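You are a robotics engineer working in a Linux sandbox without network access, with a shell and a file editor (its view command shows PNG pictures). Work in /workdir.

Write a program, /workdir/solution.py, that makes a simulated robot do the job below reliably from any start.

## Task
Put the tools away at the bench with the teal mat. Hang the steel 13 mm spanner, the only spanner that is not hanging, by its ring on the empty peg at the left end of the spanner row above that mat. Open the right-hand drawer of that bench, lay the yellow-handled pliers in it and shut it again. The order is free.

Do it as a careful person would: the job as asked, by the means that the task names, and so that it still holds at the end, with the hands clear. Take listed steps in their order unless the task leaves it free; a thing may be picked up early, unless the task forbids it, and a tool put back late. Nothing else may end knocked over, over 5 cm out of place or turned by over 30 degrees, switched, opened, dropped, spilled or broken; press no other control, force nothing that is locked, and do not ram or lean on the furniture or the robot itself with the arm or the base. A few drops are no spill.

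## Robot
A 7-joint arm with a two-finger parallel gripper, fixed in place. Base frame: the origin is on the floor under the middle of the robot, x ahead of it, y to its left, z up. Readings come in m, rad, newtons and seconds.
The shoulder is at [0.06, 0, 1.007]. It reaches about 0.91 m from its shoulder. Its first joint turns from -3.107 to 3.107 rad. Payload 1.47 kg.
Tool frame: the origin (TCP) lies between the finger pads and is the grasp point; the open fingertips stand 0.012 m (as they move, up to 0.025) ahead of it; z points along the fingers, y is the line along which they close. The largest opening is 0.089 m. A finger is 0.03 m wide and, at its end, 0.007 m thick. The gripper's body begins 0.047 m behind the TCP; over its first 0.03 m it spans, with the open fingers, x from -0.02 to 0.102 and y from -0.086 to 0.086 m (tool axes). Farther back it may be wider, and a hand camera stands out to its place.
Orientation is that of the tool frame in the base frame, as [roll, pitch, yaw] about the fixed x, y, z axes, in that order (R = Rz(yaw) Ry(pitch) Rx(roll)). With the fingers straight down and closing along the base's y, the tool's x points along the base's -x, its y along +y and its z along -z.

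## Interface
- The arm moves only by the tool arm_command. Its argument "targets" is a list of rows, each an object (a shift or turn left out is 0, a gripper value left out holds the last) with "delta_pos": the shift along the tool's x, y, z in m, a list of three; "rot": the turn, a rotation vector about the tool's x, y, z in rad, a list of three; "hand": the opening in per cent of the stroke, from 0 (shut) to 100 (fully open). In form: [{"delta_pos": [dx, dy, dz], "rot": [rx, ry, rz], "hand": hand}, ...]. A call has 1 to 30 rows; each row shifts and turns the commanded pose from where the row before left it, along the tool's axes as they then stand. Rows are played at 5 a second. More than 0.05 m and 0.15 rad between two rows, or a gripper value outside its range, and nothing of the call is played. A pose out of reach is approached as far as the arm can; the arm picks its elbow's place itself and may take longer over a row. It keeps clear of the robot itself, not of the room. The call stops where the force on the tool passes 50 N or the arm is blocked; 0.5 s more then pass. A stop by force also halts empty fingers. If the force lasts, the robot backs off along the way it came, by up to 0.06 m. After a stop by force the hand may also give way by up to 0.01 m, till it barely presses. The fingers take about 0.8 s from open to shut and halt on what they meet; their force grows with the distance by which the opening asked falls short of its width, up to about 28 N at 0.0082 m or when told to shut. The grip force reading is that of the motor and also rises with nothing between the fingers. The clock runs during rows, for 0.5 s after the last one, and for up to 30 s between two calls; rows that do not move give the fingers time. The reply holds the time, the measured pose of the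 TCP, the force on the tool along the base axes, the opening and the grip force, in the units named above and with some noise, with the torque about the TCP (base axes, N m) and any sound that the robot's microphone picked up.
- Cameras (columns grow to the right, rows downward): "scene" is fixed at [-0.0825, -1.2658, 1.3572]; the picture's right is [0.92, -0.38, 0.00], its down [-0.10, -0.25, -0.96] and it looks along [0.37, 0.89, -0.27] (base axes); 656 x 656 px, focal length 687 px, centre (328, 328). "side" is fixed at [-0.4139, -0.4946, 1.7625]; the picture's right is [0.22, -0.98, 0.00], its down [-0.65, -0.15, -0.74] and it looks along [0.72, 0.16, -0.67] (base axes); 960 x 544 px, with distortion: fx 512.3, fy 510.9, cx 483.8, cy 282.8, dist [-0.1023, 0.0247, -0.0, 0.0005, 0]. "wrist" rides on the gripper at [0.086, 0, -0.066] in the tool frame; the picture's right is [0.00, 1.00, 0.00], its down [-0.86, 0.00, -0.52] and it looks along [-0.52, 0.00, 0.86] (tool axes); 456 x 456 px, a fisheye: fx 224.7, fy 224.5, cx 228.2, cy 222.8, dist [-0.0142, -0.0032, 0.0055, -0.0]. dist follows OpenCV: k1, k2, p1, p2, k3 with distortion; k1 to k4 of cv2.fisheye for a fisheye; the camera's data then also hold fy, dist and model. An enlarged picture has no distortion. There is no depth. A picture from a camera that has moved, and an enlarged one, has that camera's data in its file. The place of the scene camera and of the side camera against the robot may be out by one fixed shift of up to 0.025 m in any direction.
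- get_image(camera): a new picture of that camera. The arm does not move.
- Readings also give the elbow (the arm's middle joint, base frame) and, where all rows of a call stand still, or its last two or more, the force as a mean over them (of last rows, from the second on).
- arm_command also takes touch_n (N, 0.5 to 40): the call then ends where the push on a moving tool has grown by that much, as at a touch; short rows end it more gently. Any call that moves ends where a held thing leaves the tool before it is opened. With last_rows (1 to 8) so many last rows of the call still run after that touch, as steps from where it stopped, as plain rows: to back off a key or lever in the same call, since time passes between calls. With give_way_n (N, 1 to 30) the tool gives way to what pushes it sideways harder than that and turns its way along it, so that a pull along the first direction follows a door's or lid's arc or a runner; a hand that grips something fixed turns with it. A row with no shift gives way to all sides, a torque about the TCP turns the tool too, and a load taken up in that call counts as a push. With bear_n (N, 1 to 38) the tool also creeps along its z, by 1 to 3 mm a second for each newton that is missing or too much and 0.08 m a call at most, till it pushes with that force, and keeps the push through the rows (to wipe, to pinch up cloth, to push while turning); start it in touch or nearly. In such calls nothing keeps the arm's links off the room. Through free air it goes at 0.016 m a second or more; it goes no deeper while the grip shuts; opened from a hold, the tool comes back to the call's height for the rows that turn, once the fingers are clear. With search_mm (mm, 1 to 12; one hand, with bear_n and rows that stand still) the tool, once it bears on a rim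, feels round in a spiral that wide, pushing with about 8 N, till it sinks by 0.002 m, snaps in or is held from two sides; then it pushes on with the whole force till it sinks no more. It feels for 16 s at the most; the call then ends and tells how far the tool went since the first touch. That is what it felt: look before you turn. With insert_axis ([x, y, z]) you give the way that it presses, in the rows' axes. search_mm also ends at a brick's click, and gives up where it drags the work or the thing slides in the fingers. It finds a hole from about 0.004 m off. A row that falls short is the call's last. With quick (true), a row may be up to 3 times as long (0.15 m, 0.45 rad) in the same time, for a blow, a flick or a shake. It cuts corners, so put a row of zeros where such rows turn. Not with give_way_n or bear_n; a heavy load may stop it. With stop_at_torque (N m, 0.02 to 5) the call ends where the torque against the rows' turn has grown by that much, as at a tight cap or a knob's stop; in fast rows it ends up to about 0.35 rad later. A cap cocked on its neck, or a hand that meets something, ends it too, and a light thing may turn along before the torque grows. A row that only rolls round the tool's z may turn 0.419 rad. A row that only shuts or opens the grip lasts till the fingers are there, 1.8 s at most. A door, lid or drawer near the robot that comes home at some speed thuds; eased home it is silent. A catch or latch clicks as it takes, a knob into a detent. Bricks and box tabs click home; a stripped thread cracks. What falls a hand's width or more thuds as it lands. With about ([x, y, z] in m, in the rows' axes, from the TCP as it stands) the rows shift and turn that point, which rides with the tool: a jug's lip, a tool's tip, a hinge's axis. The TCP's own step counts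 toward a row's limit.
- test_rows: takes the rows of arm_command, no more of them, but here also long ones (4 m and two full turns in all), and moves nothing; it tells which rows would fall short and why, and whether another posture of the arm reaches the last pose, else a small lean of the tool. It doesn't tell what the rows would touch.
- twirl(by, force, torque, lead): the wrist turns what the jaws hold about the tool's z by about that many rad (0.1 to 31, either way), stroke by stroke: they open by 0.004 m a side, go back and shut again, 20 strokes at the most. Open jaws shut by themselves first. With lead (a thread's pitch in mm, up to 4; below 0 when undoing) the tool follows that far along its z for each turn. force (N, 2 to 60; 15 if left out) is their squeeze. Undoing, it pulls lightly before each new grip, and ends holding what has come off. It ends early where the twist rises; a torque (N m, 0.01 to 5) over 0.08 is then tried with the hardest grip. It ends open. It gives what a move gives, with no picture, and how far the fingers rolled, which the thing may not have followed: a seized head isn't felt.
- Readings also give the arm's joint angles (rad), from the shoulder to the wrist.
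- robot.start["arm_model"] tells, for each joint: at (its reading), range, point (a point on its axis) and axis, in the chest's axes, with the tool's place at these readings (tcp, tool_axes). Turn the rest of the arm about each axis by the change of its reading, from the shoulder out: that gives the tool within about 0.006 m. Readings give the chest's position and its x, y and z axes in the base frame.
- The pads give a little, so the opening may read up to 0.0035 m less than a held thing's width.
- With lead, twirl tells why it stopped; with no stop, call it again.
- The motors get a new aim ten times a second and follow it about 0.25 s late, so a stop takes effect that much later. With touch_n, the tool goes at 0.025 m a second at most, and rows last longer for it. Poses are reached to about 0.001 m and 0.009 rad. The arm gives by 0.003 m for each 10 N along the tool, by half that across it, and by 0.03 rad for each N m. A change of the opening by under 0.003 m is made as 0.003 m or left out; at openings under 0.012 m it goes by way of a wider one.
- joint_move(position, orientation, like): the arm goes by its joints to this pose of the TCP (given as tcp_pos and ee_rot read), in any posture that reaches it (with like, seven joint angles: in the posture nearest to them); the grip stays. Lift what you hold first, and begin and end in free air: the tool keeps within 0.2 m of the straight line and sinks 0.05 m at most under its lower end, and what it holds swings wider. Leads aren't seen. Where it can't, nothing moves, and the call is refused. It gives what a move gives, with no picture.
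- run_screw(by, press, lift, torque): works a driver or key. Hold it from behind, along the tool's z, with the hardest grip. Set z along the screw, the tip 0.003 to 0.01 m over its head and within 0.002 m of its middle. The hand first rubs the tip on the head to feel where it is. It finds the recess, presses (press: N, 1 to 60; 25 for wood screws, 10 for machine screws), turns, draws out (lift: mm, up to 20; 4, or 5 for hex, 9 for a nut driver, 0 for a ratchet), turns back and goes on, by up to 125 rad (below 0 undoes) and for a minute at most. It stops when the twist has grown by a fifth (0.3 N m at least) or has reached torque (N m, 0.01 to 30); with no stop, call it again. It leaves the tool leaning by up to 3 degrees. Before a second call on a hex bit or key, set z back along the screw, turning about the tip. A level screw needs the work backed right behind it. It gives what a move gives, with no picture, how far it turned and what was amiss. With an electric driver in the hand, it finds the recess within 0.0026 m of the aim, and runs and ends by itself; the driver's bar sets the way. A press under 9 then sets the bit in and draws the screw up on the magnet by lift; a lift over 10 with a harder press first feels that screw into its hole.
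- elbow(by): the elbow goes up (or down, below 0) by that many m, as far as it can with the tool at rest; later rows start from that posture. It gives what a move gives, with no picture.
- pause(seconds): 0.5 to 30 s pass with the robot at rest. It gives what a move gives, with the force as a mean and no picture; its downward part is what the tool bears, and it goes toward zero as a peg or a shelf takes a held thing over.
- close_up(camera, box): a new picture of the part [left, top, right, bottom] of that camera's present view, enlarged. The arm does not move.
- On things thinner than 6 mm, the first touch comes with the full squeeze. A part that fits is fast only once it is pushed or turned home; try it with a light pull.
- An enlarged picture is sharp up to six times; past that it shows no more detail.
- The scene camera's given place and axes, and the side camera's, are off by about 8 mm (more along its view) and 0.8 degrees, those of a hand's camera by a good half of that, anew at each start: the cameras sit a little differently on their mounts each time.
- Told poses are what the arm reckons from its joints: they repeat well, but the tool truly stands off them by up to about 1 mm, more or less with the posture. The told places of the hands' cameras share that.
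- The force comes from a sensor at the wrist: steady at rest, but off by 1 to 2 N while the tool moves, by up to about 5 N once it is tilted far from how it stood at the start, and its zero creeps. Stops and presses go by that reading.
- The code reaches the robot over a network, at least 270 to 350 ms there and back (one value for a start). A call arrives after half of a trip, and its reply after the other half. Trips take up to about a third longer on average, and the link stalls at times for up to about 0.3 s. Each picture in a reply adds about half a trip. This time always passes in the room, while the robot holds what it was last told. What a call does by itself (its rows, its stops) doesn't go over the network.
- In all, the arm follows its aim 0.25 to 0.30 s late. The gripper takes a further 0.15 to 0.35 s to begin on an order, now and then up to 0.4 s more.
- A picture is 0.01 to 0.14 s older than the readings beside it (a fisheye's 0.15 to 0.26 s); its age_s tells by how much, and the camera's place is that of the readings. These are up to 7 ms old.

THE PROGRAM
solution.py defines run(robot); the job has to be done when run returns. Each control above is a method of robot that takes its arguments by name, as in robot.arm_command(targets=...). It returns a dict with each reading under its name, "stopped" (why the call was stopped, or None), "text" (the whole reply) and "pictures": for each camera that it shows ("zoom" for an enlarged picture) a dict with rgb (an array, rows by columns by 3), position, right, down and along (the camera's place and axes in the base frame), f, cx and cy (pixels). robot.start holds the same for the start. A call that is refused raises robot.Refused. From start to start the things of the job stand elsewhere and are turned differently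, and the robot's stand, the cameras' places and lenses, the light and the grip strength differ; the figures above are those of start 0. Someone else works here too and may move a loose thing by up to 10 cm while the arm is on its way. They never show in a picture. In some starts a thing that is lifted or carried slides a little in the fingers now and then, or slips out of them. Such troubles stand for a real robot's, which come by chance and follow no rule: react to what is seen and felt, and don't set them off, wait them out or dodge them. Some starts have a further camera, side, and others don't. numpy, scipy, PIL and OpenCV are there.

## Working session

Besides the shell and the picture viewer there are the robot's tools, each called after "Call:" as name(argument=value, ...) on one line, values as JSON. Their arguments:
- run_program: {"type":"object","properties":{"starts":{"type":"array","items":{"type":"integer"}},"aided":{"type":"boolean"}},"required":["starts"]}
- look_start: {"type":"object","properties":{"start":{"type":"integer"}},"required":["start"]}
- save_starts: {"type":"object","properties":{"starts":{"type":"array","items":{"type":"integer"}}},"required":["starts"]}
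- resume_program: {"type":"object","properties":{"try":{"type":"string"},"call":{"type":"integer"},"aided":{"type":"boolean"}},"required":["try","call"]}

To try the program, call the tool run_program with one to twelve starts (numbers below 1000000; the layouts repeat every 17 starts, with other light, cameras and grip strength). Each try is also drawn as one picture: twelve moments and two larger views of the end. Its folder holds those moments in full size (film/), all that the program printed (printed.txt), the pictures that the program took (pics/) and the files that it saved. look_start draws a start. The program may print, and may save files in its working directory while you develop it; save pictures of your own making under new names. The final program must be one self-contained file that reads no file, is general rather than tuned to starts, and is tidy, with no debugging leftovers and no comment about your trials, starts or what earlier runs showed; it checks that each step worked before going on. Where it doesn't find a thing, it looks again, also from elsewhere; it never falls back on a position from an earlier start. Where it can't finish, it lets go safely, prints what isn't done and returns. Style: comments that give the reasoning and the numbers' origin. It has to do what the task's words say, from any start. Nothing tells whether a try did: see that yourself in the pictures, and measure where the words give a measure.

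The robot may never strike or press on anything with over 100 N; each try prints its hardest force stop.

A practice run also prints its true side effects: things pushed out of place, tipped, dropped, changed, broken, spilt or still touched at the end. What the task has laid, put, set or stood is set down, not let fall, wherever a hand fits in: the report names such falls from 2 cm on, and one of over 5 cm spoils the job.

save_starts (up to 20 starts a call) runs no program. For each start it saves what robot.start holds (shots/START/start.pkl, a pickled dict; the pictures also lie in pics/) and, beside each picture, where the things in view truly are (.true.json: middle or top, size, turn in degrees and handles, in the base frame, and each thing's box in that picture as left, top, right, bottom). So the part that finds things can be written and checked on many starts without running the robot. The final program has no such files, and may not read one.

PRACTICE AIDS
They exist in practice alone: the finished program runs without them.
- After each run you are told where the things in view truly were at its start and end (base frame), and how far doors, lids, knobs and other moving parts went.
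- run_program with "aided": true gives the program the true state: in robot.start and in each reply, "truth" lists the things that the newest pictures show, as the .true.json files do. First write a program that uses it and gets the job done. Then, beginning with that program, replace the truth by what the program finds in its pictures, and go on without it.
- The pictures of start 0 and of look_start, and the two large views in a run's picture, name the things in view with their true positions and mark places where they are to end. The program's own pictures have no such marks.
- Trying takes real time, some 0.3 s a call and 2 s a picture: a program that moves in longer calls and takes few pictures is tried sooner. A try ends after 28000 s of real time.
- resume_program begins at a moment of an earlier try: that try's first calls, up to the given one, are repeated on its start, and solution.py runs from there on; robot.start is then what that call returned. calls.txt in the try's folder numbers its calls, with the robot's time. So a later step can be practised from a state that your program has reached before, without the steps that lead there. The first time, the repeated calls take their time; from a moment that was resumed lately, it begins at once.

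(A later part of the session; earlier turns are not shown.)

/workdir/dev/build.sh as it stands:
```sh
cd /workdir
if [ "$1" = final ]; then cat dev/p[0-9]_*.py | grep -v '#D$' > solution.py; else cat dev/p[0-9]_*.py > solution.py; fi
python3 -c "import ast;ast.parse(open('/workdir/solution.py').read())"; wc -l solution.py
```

Call:
run_program(starts=[0,3,5,8,12,16], aided=true)

```text
start 0: the program ran to its end; ended at 360 s after 182 calls; force stops 0; side effects: pliers was dropped, not set down; pliers was let fall 13 cm into its place; picture: runs/024_start0/film.png
truly, at the start (base frame, m): spanner middle [0.566, -0.267, 0.937], turned -50.0 degrees; first spanner peg top [0.798, -0.304, 1.31], turned -90.0 degrees; tool bench right drawer middle [0.536, -0.48, 0.803], slid to 0.0 (shut 0.0, open 0.306); pliers middle [0.561, -0.51, 0.938], turned -77.0 degrees; battery pack middle [0.698, -0.228, 1.47], turned 180.0 degrees; battery pack middle [0.715, -0.084, 1.47], turned 180.0 degrees
truly, at the end (base frame, m): spanner middle [0.566, -0.267, 0.937], turned -50.0 degrees; first spanner peg top [0.798, -0.304, 1.31], turned -90.0 degrees; tool bench right drawer middle [0.536, -0.48, 0.803], slid to 0.0 (shut 0.0, open 0.306); pliers middle [0.51, -0.473, 0.792], turned -149.0 degrees; craft mat middle [0.612, -0.36, 0.931], turned -90.0 degrees; tool case left latch middle [0.52, -0.325, 0.563], turned to -0.0 degrees (shut 0.0, open 70.0); tool case right latch middle [0.52, -0.595, 0.563], turned to -0.0 degrees (shut 0.0, open 70.0); tool bench left drawer middle [0.536, -0.076, 0.803], slid to 0.0 (shut 0.0, open 0.306); pocket work light middle [0.632, -0.689, 0.954], turned -98.0 degrees
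truly, parts that move: tool bench right drawer slides from 0 (shut) to 306 (open) mm: 0 at the start, 0 to 224.2 on the way, 0 at the end; orbital sander switch turns from -7 (shut) to 7 (open) degrees: -7 at the start, -7 to -7 on the way, -7 at the end; tool bench left drawer slides from 0 (shut) to 306 (open) mm: 0 at the start, 0 to 0 on the way, 0 at the end; microscope power button slides from 0 (shut) to 3 (open) mm: -0 at the start, -0 to -0 on the way, -0 at the end; tool case right latch turns from 0 (shut) to 70 (open) degrees: -0 at the start, -0 to -0 on the way, -0 at the end; tool case left latch turns from 0 (shut) to 70 (open) degrees: -0 at the start, -0 to -0 on the way, -0 at the end; tool case lid turns from 0 (shut) to 100 (open) degrees: -0 at the start, -0 to -0 on the way, -0 at the end
stow pliers: dropped at (0.055895170871702295, 0.026259023528357947, 0.15)
stow pliers: dropped at (0, 0, 0.0449353036780414)
result: None
result: None

start 3: the program ran to its end; ended at 320 s after 155 calls; force stops 0; side effects: pliers was dropped, not set down; pliers was let fall 14 cm into its place; picture: runs/024_start3/film.png
truly, at the start (base frame, m): spanner middle [0.009, 0.563, 0.937], turned 172.0 degrees; first spanner peg top [0.054, 0.848, 1.31], turned 0.0 degrees; tool bench right drawer middle [0.23, 0.586, 0.803], slid to 0.0 (shut 0.0, open 0.306); pliers middle [0.211, 0.63, 0.938], turned 67.0 degrees
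truly, at the end (base frame, m): spanner middle [0.009, 0.563, 0.937], turned 172.0 degrees; first spanner peg top [0.054, 0.848, 1.31], turned 0.0 degrees; tool bench right drawer middle [0.23, 0.586, 0.803], slid to 0.0 (shut 0.0, open 0.306); pliers middle [0.182, 0.58, 0.792], turned 121.0 degrees; tool case right latch middle [0.345, 0.57, 0.563], turned to -0.0 degrees (shut 0.0, open 70.0); pocket work light middle [0.439, 0.682, 0.954], turned -8.0 degrees; craft mat middle [0.11, 0.662, 0.931], turned 0.0 degrees; tool case left latch middle [0.075, 0.57, 0.563], turned to -0.0 degrees (shut 0.0, open 70.0)
truly, parts that move: tool bench right drawer slides from 0 (shut) to 306 (open) mm: 0 at the start, 0 to 226 on the way, 0 at the end; microscope power button slides from 0 (shut) to 3 (open) mm: -0 at the start, -0 to -0 on the way, -0 at the end; tool bench left drawer slides from 0 (shut) to 306 (open) mm: 0 at the start, 0 to 0 on the way, 0 at the end; tool case right latch turns from 0 (shut) to 70 (open) degrees: -0 at the start, -0 to -0 on the way, -0 at the end; tool case left latch turns from 0 (shut) to 70 (open) degrees: -0 at the start, -0 to -0 on the way, -0 at the end; tool case lid turns from 0 (shut) to 100 (open) degrees: -0 at the start, -0 to -0 on the way, -0 at the end
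stow pliers: dropped at (0.0633224073394509, 0.05190058035751134, 0.15)
stow pliers: dropped at (0, 0, 0.017156133147939946)
result: None
result: None

start 5: the program ran to its end; ended at 357 s after 184 calls; force stops 0; side effects: pliers was dropped, not set down; picture: runs/024_start5/film.png
truly, at the start (base frame, m): spanner middle [0.317, 0.626, 0.937], turned -137.0 degrees; first spanner peg top [0.304, 0.848, 1.31], turned 0.0 degrees; tool bench right drawer middle [0.48, 0.586, 0.803], slid to 0.0 (shut 0.0, open 0.306); pliers middle [0.46, 0.677, 0.938], turned 101.0 degrees
truly, at the end (base frame, m): spanner middle [0.317, 0.626, 0.937], turned -137.0 degrees; first spanner peg top [0.304, 0.848, 1.31], turned 0.0 degrees; tool bench right drawer middle [0.48, 0.586, 0.803], slid to 0.0003 (shut 0.0, open 0.306); pliers middle [0.439, 0.558, 0.792], turned -121.0 degrees; tool case right latch middle [0.595, 0.57, 0.563], turned to -0.0 degrees (shut 0.0, open 70.0); pocket work light middle [0.689, 0.682, 0.954], turned -8.0 degrees; craft mat middle [0.36, 0.662, 0.931], turned 0.0 degrees; tool case left latch middle [0.325, 0.57, 0.563], turned to -0.0 degrees (shut 0.0, open 70.0); microscope power button middle [0.888, 0.634, 0.955], slid to -0.0 (shut 0.0, open 0.003)
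truly, parts that move: tool bench right drawer slides from 0 (shut) to 306 (open) mm: 0 at the start, 0 to 223.7 on the way, 0.3 at the end; tool bench left drawer slides from 0 (shut) to 306 (open) mm: 0 at the start, 0 to 0 on the way, 0 at the end; microscope power button slides from 0 (shut) to 3 (open) mm: -0 at the start, -0 to -0 on the way, -0 at the end; tool case right latch turns from 0 (shut) to 70 (open) degrees: -0 at the start, -0 to -0 on the way, -0 at the end; tool case left latch turns from 0 (shut) to 70 (open) degrees: -0 at the start, -0 to -0 on the way, -0 at the end; tool case lid turns from 0 (shut) to 100 (open) degrees: -0 at the start, -0 to -0 on the way, -0 at the end; grey organiser front clip turns from 0 (shut) to 70 (open) degrees: 0 at the start, 0 to 0 on the way, 0 at the end
stow pliers: dropped at (0.07174540906192343, 0.052428345853579264, 0.15)
stow pliers: dropped at (0, 0, 0.08967352148596475)
result: None
result: None

start 8: the program ran to its end; ended at 309 s after 153 calls; force stops 0; side effects: pliers was dropped, not set down; pliers was let fall 14 cm into its place; picture: runs/024_start8/film.png
truly, at the start (base frame, m): spanner middle [0.629, 0.258, 0.937], turned 45.0 degrees; first spanner peg top [0.814, 0.385, 1.31], turned -45.0 degrees; tool bench right drawer middle [0.754, 0.075, 0.803], slid to 0.0 (shut 0.0, open 0.306); pliers middle [0.809, 0.167, 0.938], turned -61.0 degrees
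truly, at the end (base frame, m): spanner middle [0.629, 0.258, 0.937], turned 45.0 degrees; first spanner peg top [0.814, 0.385, 1.31], turned -45.0 degrees; tool bench right drawer middle [0.754, 0.075, 0.803], slid to 0.0 (shut 0.0, open 0.306); pliers middle [0.741, 0.131, 0.792], turned 104.0 degrees; tool case right latch middle [0.824, -0.017, 0.563], turned to -0.0 degrees (shut 0.0, open 70.0); pocket work light middle [0.969, -0.005, 0.954], turned -53.0 degrees; craft mat middle [0.723, 0.214, 0.931], turned -45.0 degrees; tool case left latch middle [0.633, 0.174, 0.563], turned to -0.0 degrees (shut 0.0, open 70.0); microscope power button middle [1.076, -0.18, 0.955], slid to -0.0 (shut 0.0, open 0.003)
truly, parts that move: tool bench right drawer slides from 0 (shut) to 306 (open) mm: 0 at the start, 0 to 223.1 on the way, 0 at the end; tool bench left drawer slides from 0 (shut) to 306 (open) mm: 0 at the start, 0 to 0 on the way, 0 at the end; microscope power button slides from 0 (shut) to 3 (open) mm: -0 at the start, -0 to -0 on the way, -0 at the end; tool case right latch turns from 0 (shut) to 70 (open) degrees: -0 at the start, -0 to -0 on the way, -0 at the end; tool case left latch turns from 0 (shut) to 70 (open) degrees: -0 at the start, -0 to -0 on the way, -0 at the end; tool case lid turns from 0 (shut) to 100 (open) degrees: -0 at the start, -0 to -0 on the way, -0 at the end
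stow pliers: dropped at (0.08106944382499696, -0.016678281378642204, 0.15)
stow pliers: dropped at (0, 0, 0.024527901094383887)
result: None
result: None

start 12: the program ran to its end; ended at 318 s after 154 calls; force stops 0; side effects: pliers was dropped, not set down; pliers was let fall 20 cm into its place; picture: runs/024_start12/film.png
truly, at the start (base frame, m): spanner middle [-0.015, 0.639, 0.937], turned -57.0 degrees; first spanner peg top [0.054, 0.848, 1.31], turned 0.0 degrees; tool bench right drawer middle [0.23, 0.586, 0.803], slid to 0.0 (shut 0.0, open 0.306); pliers middle [0.204, 0.639, 0.938], turned 22.0 degrees
truly, at the end (base frame, m): spanner middle [-0.015, 0.639, 0.937], turned -57.0 degrees; first spanner peg top [0.054, 0.848, 1.31], turned 0.0 degrees; tool bench right drawer middle [0.23, 0.586, 0.803], slid to 0.0 (shut 0.0, open 0.306); pliers middle [0.195, 0.569, 0.792], turned 91.0 degrees; tool case right latch middle [0.345, 0.57, 0.563], turned to -0.0 degrees (shut 0.0, open 70.0); pocket work light middle [0.439, 0.682, 0.954], turned -8.0 degrees; craft mat middle [0.11, 0.662, 0.931], turned 0.0 degrees; tool case left latch middle [0.075, 0.57, 0.563], turned to -0.0 degrees (shut 0.0, open 70.0); microscope power button middle [0.638, 0.634, 0.955], slid to -0.0 (shut 0.0, open 0.003)
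truly, parts that move: tool bench right drawer slides from 0 (shut) to 306 (open) mm: 0 at the start, 0 to 226.2 on the way, 0 at the end; microscope power button slides from 0 (shut) to 3 (open) mm: -0 at the start, -0 to -0 on the way, -0 at the end; tool bench left drawer slides from 0 (shut) to 306 (open) mm: 0 at the start, 0 to 0 on the way, 0 at the end; microscope focus dial turns from 0 (shut) to 140 (open) degrees: 0 at the start, 0 to 0 on the way, 0 at the end; keyboard z key slides from 0 (shut) to 3 (open) mm: -0 at the start, -0 to -0 on the way, -0 at the end; keyboard a key slides from 0 (shut) to 3 (open) mm: -0 at the start, -0 to -0 on the way, -0 at the end; keyboard q key slides from 0 (shut) to 3 (open) mm: -0 at the start, -0 to -0 on the way, -0 at the end; keyboard x key slides from 0 (shut) to 3 (open) mm: -0 at the start, -0 to -0 on the way, -0 at the end
stow pliers: dropped at (0.01877220307656703, 0.03805202274679023, 0.15)
stow pliers: dropped at (0, 0, 0.06306847050116536)
result: None
result: None

start 16: the program ran to its end; ended at 295 s after 153 calls; force stops 0; side effects: pliers was dropped, not set down; pliers was let fall 20 cm into its place; picture: runs/024_start16/film.png
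truly, at the start (base frame, m): spanner middle [0.54, 0.18, 0.937], turned -123.0 degrees; first spanner peg top [0.744, 0.314, 1.31], turned -45.0 degrees; tool bench right drawer middle [0.683, 0.004, 0.803], slid to 0.0 (shut 0.0, open 0.306); pliers middle [0.697, 0.032, 0.938], turned -120.0 degrees
truly, at the end (base frame, m): spanner middle [0.54, 0.18, 0.937], turned -123.0 degrees; first spanner peg top [0.744, 0.314, 1.31], turned -45.0 degrees; tool bench right drawer middle [0.683, 0.004, 0.803], slid to 0.0 (shut 0.0, open 0.306); pliers middle [0.64, 0.043, 0.792], turned 77.0 degrees; tool case right latch middle [0.753, -0.088, 0.563], turned to -0.0 degrees (shut 0.0, open 70.0); pocket work light middle [0.899, -0.076, 0.954], turned -53.0 degrees; craft mat middle [0.652, 0.143, 0.931], turned -45.0 degrees; tool case left latch middle [0.562, 0.103, 0.563], turned to -0.0 degrees (shut 0.0, open 70.0); microscope power button middle [1.005, -0.251, 0.955], slid to -0.0 (shut 0.0, open 0.003)
truly, parts that move: tool bench right drawer slides from 0 (shut) to 306 (open) mm: 0 at the start, 0 to 223.6 on the way, 0 at the end; tool bench left drawer slides from 0 (shut) to 306 (open) mm: 0 at the start, 0 to 0 on the way, 0 at the end; tool case right latch turns from 0 (shut) to 70 (open) degrees: -0 at the start, -0 to -0 on the way, -0 at the end; tool case left latch turns from 0 (shut) to 70 (open) degrees: -0 at the start, -0 to -0 on the way, -0 at the end; tool case lid turns from 0 (shut) to 100 (open) degrees: -0 at the start, -0 to -0 on the way, -0 at the end; grey organiser front clip turns from 0 (shut) to 70 (open) degrees: 0 at the start, 0 to 0 on the way, 0 at the end; microscope power button slides from 0 (shut) to 3 (open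) mm: -0 at the start, -0 to -0 on the way, -0 at the end
stow pliers: dropped at (0.008537265113118397, 0.02778447752688111, 0.15)
stow pliers: dropped at (0, 0, 0.07272621617987368)
result: None
result: None
```

```bash
cd /workdir && sh dev/logs.sh 024 | cut -c1-1500 | head -6; sh dev/build.sh
```

```text
== 024_start0
fit 59.1072 401; h0.8165,-0.234,-0.136,-0.12; mp(-0.051 -0.151 283|0.82); pliers grasp (-0.024, -0.021, 17) (8, 0); mp(-0.051 -0.150 283|0.81); mp(-0.051 -0.152 283|0.57); touched 0.0009; lifted 0.01 0.; stow pliers: dropped at (0.0558, 0.0262, 0.15); mp(-0.131 -0.135 285|0.11); mp(-0.366 -0.035 156|0.55); pliers grasp (-0.024, -0.021, 197) (0, 0); mp(-0.380 -0.049 169|0.47); pliers grasp (-0.024, -0.021, 197) (0, 0); mp(-0.376 -0.053 172|0.49); pliers grasp (-0.024, -0.021, 197) (0, 0); mp(-0.376 -0.053 172|0.49); mp(-0.368 -0.049 167|0.34); touched 0.0008; lifted 0.0108 ; stow pliers: dropped at (0, 0, 0.0449); mp(-0.213 -0.033 253|0.16); mp(-0.338 -0.074 212|0.67); pliers grasp (-0.024, -0.021, 197) (0, 0); mp(-0.337 -0.074 213|0.65); mp(-0.337 -0.072 211|0.47); touched -0.0011; lifted 0.0 -0.; mp(-0.213 -0.021 252|0.17); mp(-0.340 -0.066 221|0.63); pliers grasp (-0.024, -0.021, 197) (0, 0); mp(-0.340 -0.066 220|0.63); mp(-0.339 -0.062 218|0.45); touched 0.0060; lifted 0.01 0.; laid [-0.3177 -0.0808 -0.119 ] 0.0011 ; mp(-0.326 -0.112 212|0.68); result: None; home 12 0.0002 ; h0.8189,-0.2338,-0.136,-0.12; result: None
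== 024_start12
fit 56.6358 383; h0.8158,-0.233,-0.136,-0.12; mp(-0.023 -0.095 292|0.81); pliers grasp (-0.024, -0.021, 17) (0, 0); mp(-0.024 -0.094 291|0.78); mp(-0.024 -0.095 291|0.59); touched 6.9046e-05; lifted 0.01 0.; stow pliers: dropped at (0.0187, 0.0380, 0.15); mp(-0.219 -0.100 236|0.12); mp(-0.298 -0.079 11|0.66); pliers grasp (-0.024, -0.021, 17) (0, 0); mp(-0.299 -0.079 10|0.60); mp(-0.296 -0.079 9|0.56); touched -0.0021; lifted 0.01 0.; stow pliers: dropped at (0, 0, 0.0630); mp(-0.131 -0.135 286|0.11); mp(-0.320 -0.130 343|0.70); pliers grasp (-0.024, -0.021, 17) (0, 0); mp(-0.321 -0.129 343|0.60); mp(-0.317 -0.131 342|0.58); touched -3.0953e-05; lifted 0.01 0.; laid [-0.345 -0.108 -0.119] 0.0008 ; mp(-0.319 -0.086 1|0.69); result: None; home 12 0.0001 ; h0.7971,-0.2339,-0.137,-0.121; result: None
== 024_start16
fit 121.5574 400; h0.8374,-0.234,-0.137,-0.121; mp(-0.047 -0.111 195|0.79); pliers grasp (-0.024, -0.021, 197) (0, 0); mp(-0.048 -0.111 195|0.82); mp(-0.047 -0.110 194|0.55); touched 0.0004; lifted 0.0099 ; stow pliers: dropped at (0.0085, 0.0277, 0.15); mp(-0.213 -0.012 252|0.18); mp(-0.332 -0.053 224|0.57); pliers grasp (-0.024, -0.021, 197) (0, 0); mp(-0.330 -0.052 223|0.60); mp(-0.330 -0.048 219|0.47); touched 0.0094; lifted 0.0099 ; stow pliers: dropped at (0, 0, 0.0727); mp(-0.213 -0.036 252|0.17); mp(-0.334 -0.084 216|0.64); pliers grasp (-0.024, -0.021, 197) (0, 0); mp(-0.333 -0.083 216|0.62); mp(-0.333 -0.081 214|0.51); touched -0.0003; lifted 0.0099 ; laid [-0.3144 -0.0942 -0.12 ] 0.0005 ; mp(-0.304 -0.061 32|0.66); result: None; home 12 1.3849e-06 ; h0.8393,-0.233,-0.137,-0.121; result: None
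1723 solution.py
```

Call:
run_program(starts=[37,38,39,40,41,42,43,44,45])

```text
start 37: the program ran to its end; ended at 298 s after 158 calls; force stops 0; side effects: none; picture: runs/025_start37/film.png
truly, at the start (base frame, m): spanner middle [0.009, 0.563, 0.937], turned 172.0 degrees; first spanner peg top [0.054, 0.848, 1.31], turned 0.0 degrees; tool bench right drawer middle [0.23, 0.586, 0.803], slid to 0.0 (shut 0.0, open 0.306); pliers middle [0.211, 0.63, 0.938], turned 67.0 degrees
truly, at the end (base frame, m): spanner middle [0.053, 0.851, 1.219], turned -14.0 degrees; first spanner peg top [0.054, 0.848, 1.31], turned 0.0 degrees; tool bench right drawer middle [0.23, 0.586, 0.803], slid to 0.0 (shut 0.0, open 0.306); pliers middle [0.205, 0.568, 0.792], turned 91.0 degrees; spanner middle [0.101, 0.85, 1.223], turned 88.0 degrees; spanner middle [0.155, 0.85, 1.227], turned -180.0 degrees; screwdriver middle [-0.02, 0.848, 1.099], turned -159.0 degrees; spanner middle [0.205, 0.851, 1.231], turned -75.0 degrees; long-nose pliers middle [0.155, 0.851, 1.062], turned 0.0 degrees; craft mat middle [0.11, 0.662, 0.931], turned 0.0 degrees; tape measure middle [0.057, 0.846, 1.028], turned 0.0 degrees; screwdriver middle [-0.059, 0.848, 1.118], turned -161.0 degrees; spanner middle [0.253, 0.851, 1.239], turned -99.0 degrees; screwdriver middle [-0.095, 0.848, 1.105], turned -57.0 degrees; spanner middle [0.306, 0.851, 1.243], turned -4.0 degrees; hex key set middle [0.317, 0.848, 1.059], turned 0.0 degrees
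truly, parts that move: tool bench right drawer slides from 0 (shut) to 306 (open) mm: 0 at the start, 0 to 224.9 on the way, 0 at the end; tool bench left drawer slides from 0 (shut) to 306 (open) mm: 0 at the start, 0 to 0 on the way, 0 at the end; microscope power button slides from 0 (shut) to 3 (open) mm: -0 at the start, -0 to -0 on the way, -0 at the end; microscope focus dial turns from 0 (shut) to 140 (open) degrees: 0 at the start, 0 to 0 on the way, 0 at the end; tool case right latch turns from 0 (shut) to 70 (open) degrees: -0 at the start, -0 to -0 on the way, -0 at the end; tool case left latch turns from 0 (shut) to 70 (open) degrees: -0 at the start, -0 to -0 on the way, -0 at the end; tool case lid turns from 0 (shut) to 100 (open) degrees: -0 at the start, -0 to -0 on the way, -0 at the end
Done: the spanner hangs on its peg and the pliers lie in the shut drawer.

start 38: the program ran to its end; ended at 289 s after 149 calls; force stops 0; side effects: none; picture: runs/025_start38/film.png
truly, at the start (base frame, m): spanner middle [0.536, -0.28, 0.937], turned -177.0 degrees; first spanner peg top [0.748, -0.304, 1.31], turned -90.0 degrees; tool bench right drawer middle [0.486, -0.48, 0.803], slid to 0.0 (shut 0.0, open 0.306); pliers middle [0.502, -0.52, 0.938], turned -161.0 degrees; battery pack middle [0.665, -0.085, 1.47], turned 180.0 degrees; battery pack middle [0.648, -0.228, 1.47], turned 180.0 degrees; pack charger middle [0.655, 0.086, 1.477], turned -90.0 degrees; cordless drill trigger middle [0.665, -0.058, 1.581], slid to -0.0 (shut 0.0, open 0.007); cordless drill middle [0.665, -0.073, 1.579], turned 180.0 degrees; orbital sander middle [0.648, -0.228, 1.571], turned 180.0 degrees; orbital sander switch middle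 [0.648, -0.268, 1.548], turned to -7.0 degrees (shut -7.0, open 7.0)
truly, at the end (base frame, m): spanner middle [0.752, -0.304, 1.219], turned -180.0 degrees; first spanner peg top [0.748, -0.304, 1.31], turned -90.0 degrees; tool bench right drawer middle [0.486, -0.48, 0.803], slid to 0.0 (shut 0.0, open 0.306); pliers middle [0.46, -0.465, 0.792], turned -149.0 degrees; spanner middle [0.75, -0.351, 1.223], turned -2.0 degrees; spanner middle [0.75, -0.405, 1.227], turned 90.0 degrees; spanner middle [0.751, -0.455, 1.231], turned -165.0 degrees; screwdriver middle [0.748, -0.231, 1.099], turned 111.0 degrees; long-nose pliers middle [0.751, -0.405, 1.062], turned -90.0 degrees; craft mat middle [0.562, -0.36, 0.931], turned -90.0 degrees; tape measure middle [0.745, -0.307, 1.028], turned -90.0 degrees; screwdriver middle [0.748, -0.191, 1.118], turned 109.0 degrees; spanner middle [0.751, -0.503, 1.239], turned 171.0 degrees; screwdriver middle [0.748, -0.155, 1.105], turned -147.0 degrees; spanner middle [0.751, -0.557, 1.243], turned -94.0 degrees; hex key set middle [0.747, -0.567, 1.059], turned -90.0 degrees
truly, parts that move: tool bench right drawer slides from 0 (shut) to 306 (open) mm: 0 at the start, 0 to 222.4 on the way, 0 at the end; cordless drill trigger slides from 0 (shut) to 7 (open) mm: -0 at the start, -0 to -0 on the way, -0 at the end; orbital sander switch turns from -7 (shut) to 7 (open) degrees: -7 at the start, -7 to -7 on the way, -7 at the end; tyre inflator start button slides from 0 (shut) to 3 (open) mm: -0 at the start, -0 to -0 on the way, -0 at the end; tool bench left drawer slides from 0 (shut) to 306 (open) mm: 0 at the start, 0 to 0 on the way, 0 at the end; microscope power button slides from 0 (shut) to 3 (open) mm: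 -0 at the start, -0 to -0 on the way, -0 at the end; tool case right latch turns from 0 (shut) to 70 (open) degrees: -0 at the start, -0 to -0 on the way, -0 at the end; tool case left latch turns from 0 (shut) to 70 (open) degrees: -0 at the start, -0 to -0 on the way, -0 at the end
Done: the spanner hangs on its peg and the pliers lie in the shut drawer.

start 39: the program ran to its end; ended at 283 s after 146 calls; force stops 0; side effects: none; picture: runs/025_start39/film.png
truly, at the start (base frame, m): spanner middle [0.317, 0.626, 0.937], turned -137.0 degrees; first spanner peg top [0.304, 0.848, 1.31], turned 0.0 degrees; tool bench right drawer middle [0.48, 0.586, 0.803], slid to 0.0 (shut 0.0, open 0.306); pliers middle [0.46, 0.677, 0.938], turned 101.0 degrees
truly, at the end (base frame, m): spanner middle [0.304, 0.852, 1.219], turned -100.0 degrees; first spanner peg top [0.304, 0.848, 1.31], turned 0.0 degrees; tool bench right drawer middle [0.48, 0.586, 0.803], slid to 0.0 (shut 0.0, open 0.306); pliers middle [0.472, 0.58, 0.792], turned 44.0 degrees; spanner middle [0.351, 0.85, 1.223], turned 88.0 degrees; spanner middle [0.405, 0.85, 1.227], turned -180.0 degrees; spanner middle [0.455, 0.851, 1.231], turned -75.0 degrees; screwdriver middle [0.23, 0.848, 1.099], turned -159.0 degrees; long-nose pliers middle [0.405, 0.851, 1.062], turned 0.0 degrees; craft mat middle [0.36, 0.662, 0.931], turned 0.0 degrees; tape measure middle [0.307, 0.846, 1.028], turned 0.0 degrees; screwdriver middle [0.191, 0.848, 1.118], turned -161.0 degrees; spanner middle [0.503, 0.851, 1.239], turned -99.0 degrees; screwdriver middle [0.155, 0.848, 1.105], turned -57.0 degrees; spanner middle [0.556, 0.851, 1.243], turned -4.0 degrees; hex key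 set middle [0.567, 0.848, 1.059], turned 0.0 degrees
truly, parts that move: tool bench right drawer slides from 0 (shut) to 306 (open) mm: 0 at the start, 0 to 223 on the way, 0 at the end; tool bench left drawer slides from 0 (shut) to 306 (open) mm: 0 at the start, 0 to 0 on the way, 0 at the end; microscope power button slides from 0 (shut) to 3 (open) mm: -0 at the start, -0 to -0 on the way, -0 at the end; tool case right latch turns from 0 (shut) to 70 (open) degrees: -0 at the start, -0 to -0 on the way, -0 at the end; tool case left latch turns from 0 (shut) to 70 (open) degrees: -0 at the start, -0 to -0 on the way, -0 at the end; tool case lid turns from 0 (shut) to 100 (open) degrees: -0 at the start, -0 to -0 on the way, -0 at the end; keyboard z key slides from 0 (shut) to 3 (open) mm: -0 at the start, -0 to -0 on the way, -0 at the end; keyboard a key slides from 0 (shut) to 3 (open) mm: -0 at the start, -0 to -0 on the way, -0 at the end
Done: the spanner hangs on its peg and the pliers lie in the shut drawer.

start 40: the program ran to its end; ended at 283 s after 147 calls; force stops 0; side effects: none; picture: runs/025_start40/film.png
truly, at the start (base frame, m): spanner middle [0.307, 0.545, 0.937], turned -90.0 degrees; first spanner peg top [0.354, 0.748, 1.31], turned 0.0 degrees; tool bench right drawer middle [0.53, 0.486, 0.803], slid to 0.0 (shut 0.0, open 0.306); pliers middle [0.569, 0.549, 0.938], turned 21.0 degrees
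truly, at the end (base frame, m): spanner middle [0.354, 0.752, 1.219], turned -148.0 degrees; first spanner peg top [0.354, 0.748, 1.31], turned 0.0 degrees; tool bench right drawer middle [0.53, 0.486, 0.803], slid to 0.0 (shut 0.0, open 0.306); pliers middle [0.504, 0.472, 0.792], turned 91.0 degrees; spanner middle [0.401, 0.75, 1.223], turned 88.0 degrees; spanner middle [0.455, 0.75, 1.227], turned -180.0 degrees; spanner middle [0.505, 0.751, 1.231], turned -75.0 degrees; screwdriver middle [0.28, 0.748, 1.099], turned -159.0 degrees; long-nose pliers middle [0.455, 0.751, 1.062], turned 0.0 degrees; craft mat middle [0.41, 0.562, 0.931], turned 0.0 degrees; tape measure middle [0.357, 0.746, 1.028], turned 0.0 degrees; screwdriver middle [0.241, 0.748, 1.118], turned -161.0 degrees; spanner middle [0.553, 0.751, 1.239], turned -99.0 degrees; screwdriver middle [0.205, 0.748, 1.105], turned -57.0 degrees; spanner middle [0.606, 0.751, 1.243], turned -4.0 degrees; hex key set middle [0.617, 0.748, 1.059], turned 0.0 degrees
truly, parts that move: tool bench right drawer slides from 0 (shut) to 306 (open) mm: 0 at the start, 0 to 221.4 on the way, 0 at the end; tool bench left drawer slides from 0 (shut) to 306 (open) mm: 0 at the start, 0 to 0 on the way, 0 at the end; microscope power button slides from 0 (shut) to 3 (open) mm: -0 at the start, -0 to -0 on the way, -0 at the end; tool case right latch turns from 0 (shut) to 70 (open) degrees: -0 at the start, -0 to -0 on the way, -0 at the end; tool case left latch turns from 0 (shut) to 70 (open) degrees: -0 at the start, -0 to -0 on the way, -0 at the end; tool case lid turns from 0 (shut) to 100 (open) degrees: -0 at the start, -0 to -0 on the way, -0 at the end
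Done: the spanner hangs on its peg and the pliers lie in the shut drawer.

start 41: the program ran to its end; ended at 346 s after 175 calls; force stops 0; side effects: none; picture: runs/025_start41/film.png
truly, at the start (base frame, m): spanner middle [0.253, 0.549, 0.937], turned 101.0 degrees; first spanner peg top [0.304, 0.798, 1.31], turned 0.0 degrees; tool bench right drawer middle [0.48, 0.536, 0.803], slid to 0.0 (shut 0.0, open 0.306); pliers middle [0.47, 0.598, 0.938], turned 86.0 degrees
truly, at the end (base frame, m): spanner middle [0.304, 0.802, 1.219], turned -114.0 degrees; first spanner peg top [0.304, 0.798, 1.31], turned 0.0 degrees; tool bench right drawer middle [0.48, 0.536, 0.803], slid to 0.0 (shut 0.0, open 0.306); pliers middle [0.473, 0.524, 0.792], turned 59.0 degrees; spanner middle [0.351, 0.8, 1.223], turned 88.0 degrees; spanner middle [0.405, 0.8, 1.227], turned -180.0 degrees; screwdriver middle [0.23, 0.798, 1.099], turned -159.0 degrees; spanner middle [0.455, 0.801, 1.231], turned -75.0 degrees; long-nose pliers middle [0.405, 0.801, 1.062], turned 0.0 degrees; craft mat middle [0.36, 0.612, 0.931], turned 0.0 degrees; tape measure middle [0.307, 0.796, 1.028], turned 0.0 degrees; screwdriver middle [0.191, 0.798, 1.118], turned -161.0 degrees; spanner middle [0.503, 0.801, 1.239], turned -99.0 degrees; screwdriver middle [0.155, 0.798, 1.105], turned -57.0 degrees; spanner middle [0.556, 0.801, 1.243], turned -4.0 degrees; hex key set middle [0.567, 0.798, 1.059], turned 0.0 degrees
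truly, parts that move: tool bench right drawer slides from 0 (shut) to 306 (open) mm: 0 at the start, 0 to 223.5 on the way, 0 at the end; orbital sander switch turns from -7 (shut) to 7 (open) degrees: -7 at the start, -7 to -7 on the way, -7 at the end; tool bench left drawer slides from 0 (shut) to 306 (open) mm: 0 at the start, 0 to 0 on the way, 0 at the end; microscope power button slides from 0 (shut) to 3 (open) mm: -0 at the start, -0 to -0 on the way, -0 at the end; tool case right latch turns from 0 (shut) to 70 (open) degrees: -0 at the start, -0 to -0 on the way, -0 at the end; tool case left latch turns from 0 (shut) to 70 (open) degrees: -0 at the start, -0 to -0 on the way, -0 at the end; tool case lid turns from 0 (shut) to 100 (open) degrees: -0 at the start, -0 to -0 on the way, -0 at the end
Done: the spanner hangs on its peg and the pliers lie in the shut drawer.

start 42: the program ran to its end; ended at 302 s after 159 calls; force stops 0; side effects: none; picture: runs/025_start42/film.png
truly, at the start (base frame, m): spanner middle [0.629, 0.258, 0.937], turned 45.0 degrees; first spanner peg top [0.814, 0.385, 1.31], turned -45.0 degrees; tool bench right drawer middle [0.754, 0.075, 0.803], slid to 0.0 (shut 0.0, open 0.306); pliers middle [0.809, 0.167, 0.938], turned -61.0 degrees
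truly, at the end (base frame, m): spanner middle [0.817, 0.387, 1.219], turned 137.0 degrees; first spanner peg top [0.814, 0.385, 1.31], turned -45.0 degrees; tool bench right drawer middle [0.754, 0.075, 0.803], slid to 0.0 (shut 0.0, open 0.306); pliers middle [0.724, 0.079, 0.792], turned 46.0 degrees; spanner middle [0.85, 0.353, 1.223], turned 43.0 degrees; spanner middle [0.887, 0.316, 1.227], turned 135.0 degrees; spanner middle [0.923, 0.28, 1.231], turned -120.0 degrees; screwdriver middle [0.762, 0.437, 1.099], turned 156.0 degrees; long-nose pliers middle [0.888, 0.316, 1.062], turned -45.0 degrees; craft mat middle [0.723, 0.214, 0.931], turned -45.0 degrees; tape measure middle [0.815, 0.381, 1.028], turned -45.0 degrees; screwdriver middle [0.734, 0.465, 1.118], turned 154.0 degrees; spanner middle [0.957, 0.246, 1.239], turned -144.0 degrees; screwdriver middle [0.709, 0.491, 1.105], turned -102.0 degrees; spanner middle [0.995, 0.209, 1.243], turned -49.0 degrees; hex key set middle [1.0, 0.199, 1.059], turned -45.0 degrees
truly, parts that move: tool bench right drawer slides from 0 (shut) to 306 (open) mm: 0 at the start, 0 to 224.8 on the way, 0 at the end; tool bench left drawer slides from 0 (shut) to 306 (open) mm: 0 at the start, 0 to 0 on the way, 0 at the end; microscope power button slides from 0 (shut) to 3 (open) mm: -0 at the start, -0 to -0 on the way, -0 at the end; tool case right latch turns from 0 (shut) to 70 (open) degrees: -0 at the start, -0 to -0 on the way, -0 at the end; tool case left latch turns from 0 (shut) to 70 (open) degrees: -0 at the start, -0 to -0 on the way, -0 at the end; tool case lid turns from 0 (shut) to 100 (open) degrees: -0 at the start, -0 to -0 on the way, -0 at the end
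Done: the spanner hangs on its peg and the pliers lie in the shut drawer.

start 43: the program ran to its end; ended at 275 s after 146 calls; force stops 0; side effects: none; picture: runs/025_start43/film.png
truly, at the start (base frame, m): spanner middle [0.177, 0.555, 0.937], turned -176.0 degrees; first spanner peg top [0.254, 0.848, 1.31], turned 0.0 degrees; tool bench right drawer middle [0.43, 0.586, 0.803], slid to 0.0 (shut 0.0, open 0.306); pliers middle [0.366, 0.663, 0.938], turned 159.0 degrees
truly, at the end (base frame, m): spanner middle [0.254, 0.851, 1.219], turned -103.0 degrees; first spanner peg top [0.254, 0.848, 1.31], turned 0.0 degrees; tool bench right drawer middle [0.43, 0.586, 0.803], slid to 0.0 (shut 0.0, open 0.306); pliers middle [0.424, 0.578, 0.792], turned 59.0 degrees; spanner middle [0.301, 0.85, 1.223], turned 88.0 degrees; spanner middle [0.355, 0.85, 1.227], turned -180.0 degrees; spanner middle [0.405, 0.851, 1.231], turned -75.0 degrees; screwdriver middle [0.18, 0.848, 1.099], turned -159.0 degrees; long-nose pliers middle [0.355, 0.851, 1.062], turned 0.0 degrees; craft mat middle [0.31, 0.662, 0.931], turned 0.0 degrees; tape measure middle [0.257, 0.846, 1.028], turned 0.0 degrees; screwdriver middle [0.141, 0.848, 1.118], turned -161.0 degrees; spanner middle [0.453, 0.851, 1.239], turned -99.0 degrees; screwdriver middle [0.105, 0.848, 1.105], turned -57.0 degrees; spanner middle [0.506, 0.851, 1.243], turned -4.0 degrees; hex key set middle [0.517, 0.848, 1.059], turned 0.0 degrees
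truly, parts that move: tool bench right drawer slides from 0 (shut) to 306 (open) mm: 0 at the start, 0 to 223.6 on the way, 0 at the end; microscope power button slides from 0 (shut) to 3 (open) mm: -0 at the start, -0 to -0 on the way, -0 at the end; tool case right latch turns from 0 (shut) to 70 (open) degrees: -0 at the start, -0 to -0 on the way, -0 at the end; tool case left latch turns from 0 (shut) to 70 (open) degrees: -0 at the start, -0 to -0 on the way, -0 at the end; tool case lid turns from 0 (shut) to 100 (open) degrees: -0 at the start, -0 to -0 on the way, -0 at the end; tool bench left drawer slides from 0 (shut) to 306 (open) mm: 0 at the start, 0 to 0 on the way, 0 at the end; grey organiser front clip turns from 0 (shut) to 70 (open) degrees: 0 at the start, 0 to 0 on the way, 0 at the end
Done: the spanner hangs on its peg and the pliers lie in the shut drawer.

start 44: the program ran to its end; ended at 389 s after 203 calls; force stops 0; side effects: none; picture: runs/025_start44/film.png
truly, at the start (base frame, m): spanner middle [0.329, 0.594, 0.937], turned -20.0 degrees; first spanner peg top [0.354, 0.798, 1.31], turned 0.0 degrees; tool bench right drawer middle [0.53, 0.536, 0.803], slid to 0.0 (shut 0.0, open 0.306); pliers middle [0.549, 0.551, 0.938], turned -157.0 degrees
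truly, at the end (base frame, m): spanner middle [0.354, 0.803, 1.219], turned -105.0 degrees; first spanner peg top [0.354, 0.798, 1.31], turned 0.0 degrees; tool bench right drawer middle [0.53, 0.536, 0.803], slid to 0.0 (shut 0.0, open 0.306); pliers middle [0.508, 0.518, 0.792], turned -74.0 degrees; spanner middle [0.401, 0.8, 1.223], turned 88.0 degrees; spanner middle [0.455, 0.8, 1.227], turned -180.0 degrees; spanner middle [0.505, 0.801, 1.231], turned -75.0 degrees; screwdriver middle [0.28, 0.798, 1.099], turned -159.0 degrees; long-nose pliers middle [0.455, 0.801, 1.062], turned 0.0 degrees; craft mat middle [0.41, 0.612, 0.931], turned 0.0 degrees; tape measure middle [0.357, 0.796, 1.028], turned 0.0 degrees; screwdriver middle [0.241, 0.798, 1.118], turned -161.0 degrees; spanner middle [0.553, 0.801, 1.239], turned -99.0 degrees; screwdriver middle [0.205, 0.798, 1.105], turned -57.0 degrees; spanner middle [0.606, 0.801, 1.243], turned -4.0 degrees; hex key set middle [0.617, 0.798, 1.059], turned 0.0 degrees
truly, parts that move: tool bench right drawer slides from 0 (shut) to 306 (open) mm: 0 at the start, 0 to 222.1 on the way, 0 at the end; tyre inflator start button slides from 0 (shut) to 3 (open) mm: -0 at the start, -0 to -0 on the way, -0 at the end; tyre inflator pressure dial turns from 0 (shut) to 120 (open) degrees: 0 at the start, 0 to 0 on the way, 0 at the end; microscope power button slides from 0 (shut) to 3 (open) mm: -0 at the start, -0 to -0 on the way, -0 at the end; tool case right latch turns from 0 (shut) to 70 (open) degrees: -0 at the start, -0 to -0 on the way, -0 at the end; tool case left latch turns from 0 (shut) to 70 (open) degrees: -0 at the start, -0 to -0 on the way, -0 at the end; tool bench left drawer slides from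 0 (shut) to 306 (open) mm: 0 at the start, 0 to 0 on the way, 0 at the end; tool case lid turns from 0 (shut) to 100 (open) degrees: -0 at the start, -0 to -0 on the way, -0 at the end
stow spanner: a move by the joints ended early (the held thing left the tool; the commanded pose is now the measured one)
Done: the spanner hangs on its peg and the pliers lie in the shut drawer.

start 45: the program ran to its end; ended at 401 s after 217 calls; force stops 0; side effects: none; picture: runs/025_start45/film.png
truly, at the start (base frame, m): spanner middle [0.641, 0.234, 0.937], turned -81.0 degrees; first spanner peg top [0.814, 0.385, 1.31], turned -45.0 degrees; tool bench right drawer middle [0.754, 0.075, 0.803], slid to 0.0 (shut 0.0, open 0.306); pliers middle [0.8, 0.106, 0.938], turned -49.0 degrees
truly, at the end (base frame, m): spanner middle [0.817, 0.388, 1.219], turned -160.0 degrees; first spanner peg top [0.814, 0.385, 1.31], turned -45.0 degrees; tool bench right drawer middle [0.754, 0.075, 0.803], slid to 0.0 (shut 0.0, open 0.306); pliers middle [0.712, 0.11, 0.792], turned 76.0 degrees; spanner middle [0.85, 0.353, 1.223], turned 43.0 degrees; spanner middle [0.888, 0.315, 1.227], turned 135.0 degrees; screwdriver middle [0.762, 0.437, 1.099], turned 156.0 degrees; spanner middle [0.923, 0.28, 1.231], turned -120.0 degrees; long-nose pliers middle [0.888, 0.316, 1.062], turned -45.0 degrees; craft mat middle [0.723, 0.214, 0.931], turned -45.0 degrees; tape measure middle [0.815, 0.381, 1.028], turned -45.0 degrees; screwdriver middle [0.735, 0.464, 1.118], turned 154.0 degrees; spanner middle [0.957, 0.246, 1.239], turned -144.0 degrees; screwdriver middle [0.709, 0.49, 1.105], turned -102.0 degrees; spanner middle [0.995, 0.208, 1.243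], turned -49.0 degrees; hex key set middle [1.0, 0.198, 1.059], turned -45.0 degrees
truly, parts that move: tool bench right drawer slides from 0 (shut) to 306 (open) mm: 0 at the start, 0 to 223.6 on the way, 0 at the end; tool bench left drawer slides from 0 (shut) to 306 (open) mm: 0 at the start, 0 to 0 on the way, 0 at the end; microscope power button slides from 0 (shut) to 3 (open) mm: -0 at the start, -0 to -0 on the way, -0 at the end; microscope focus dial turns from 0 (shut) to 140 (open) degrees: 0 at the start, 0 to 0 on the way, 0 at the end; tool case right latch turns from 0 (shut) to 70 (open) degrees: -0 at the start, -0 to -0 on the way, -0 at the end; tool case left latch turns from 0 (shut) to 70 (open) degrees: -0 at the start, -0 to -0 on the way, -0 at the end; tool case lid turns from 0 (shut) to 100 (open) degrees: -0 at the start, -0 to -0 on the way, -0 at the end
stow spanner: the way up to the peg ended early (stopped in row 8: the held thing left the tool; the commanded pose is now the measured one)
Done: the spanner hangs on its peg and the pliers lie in the shut drawer.
```

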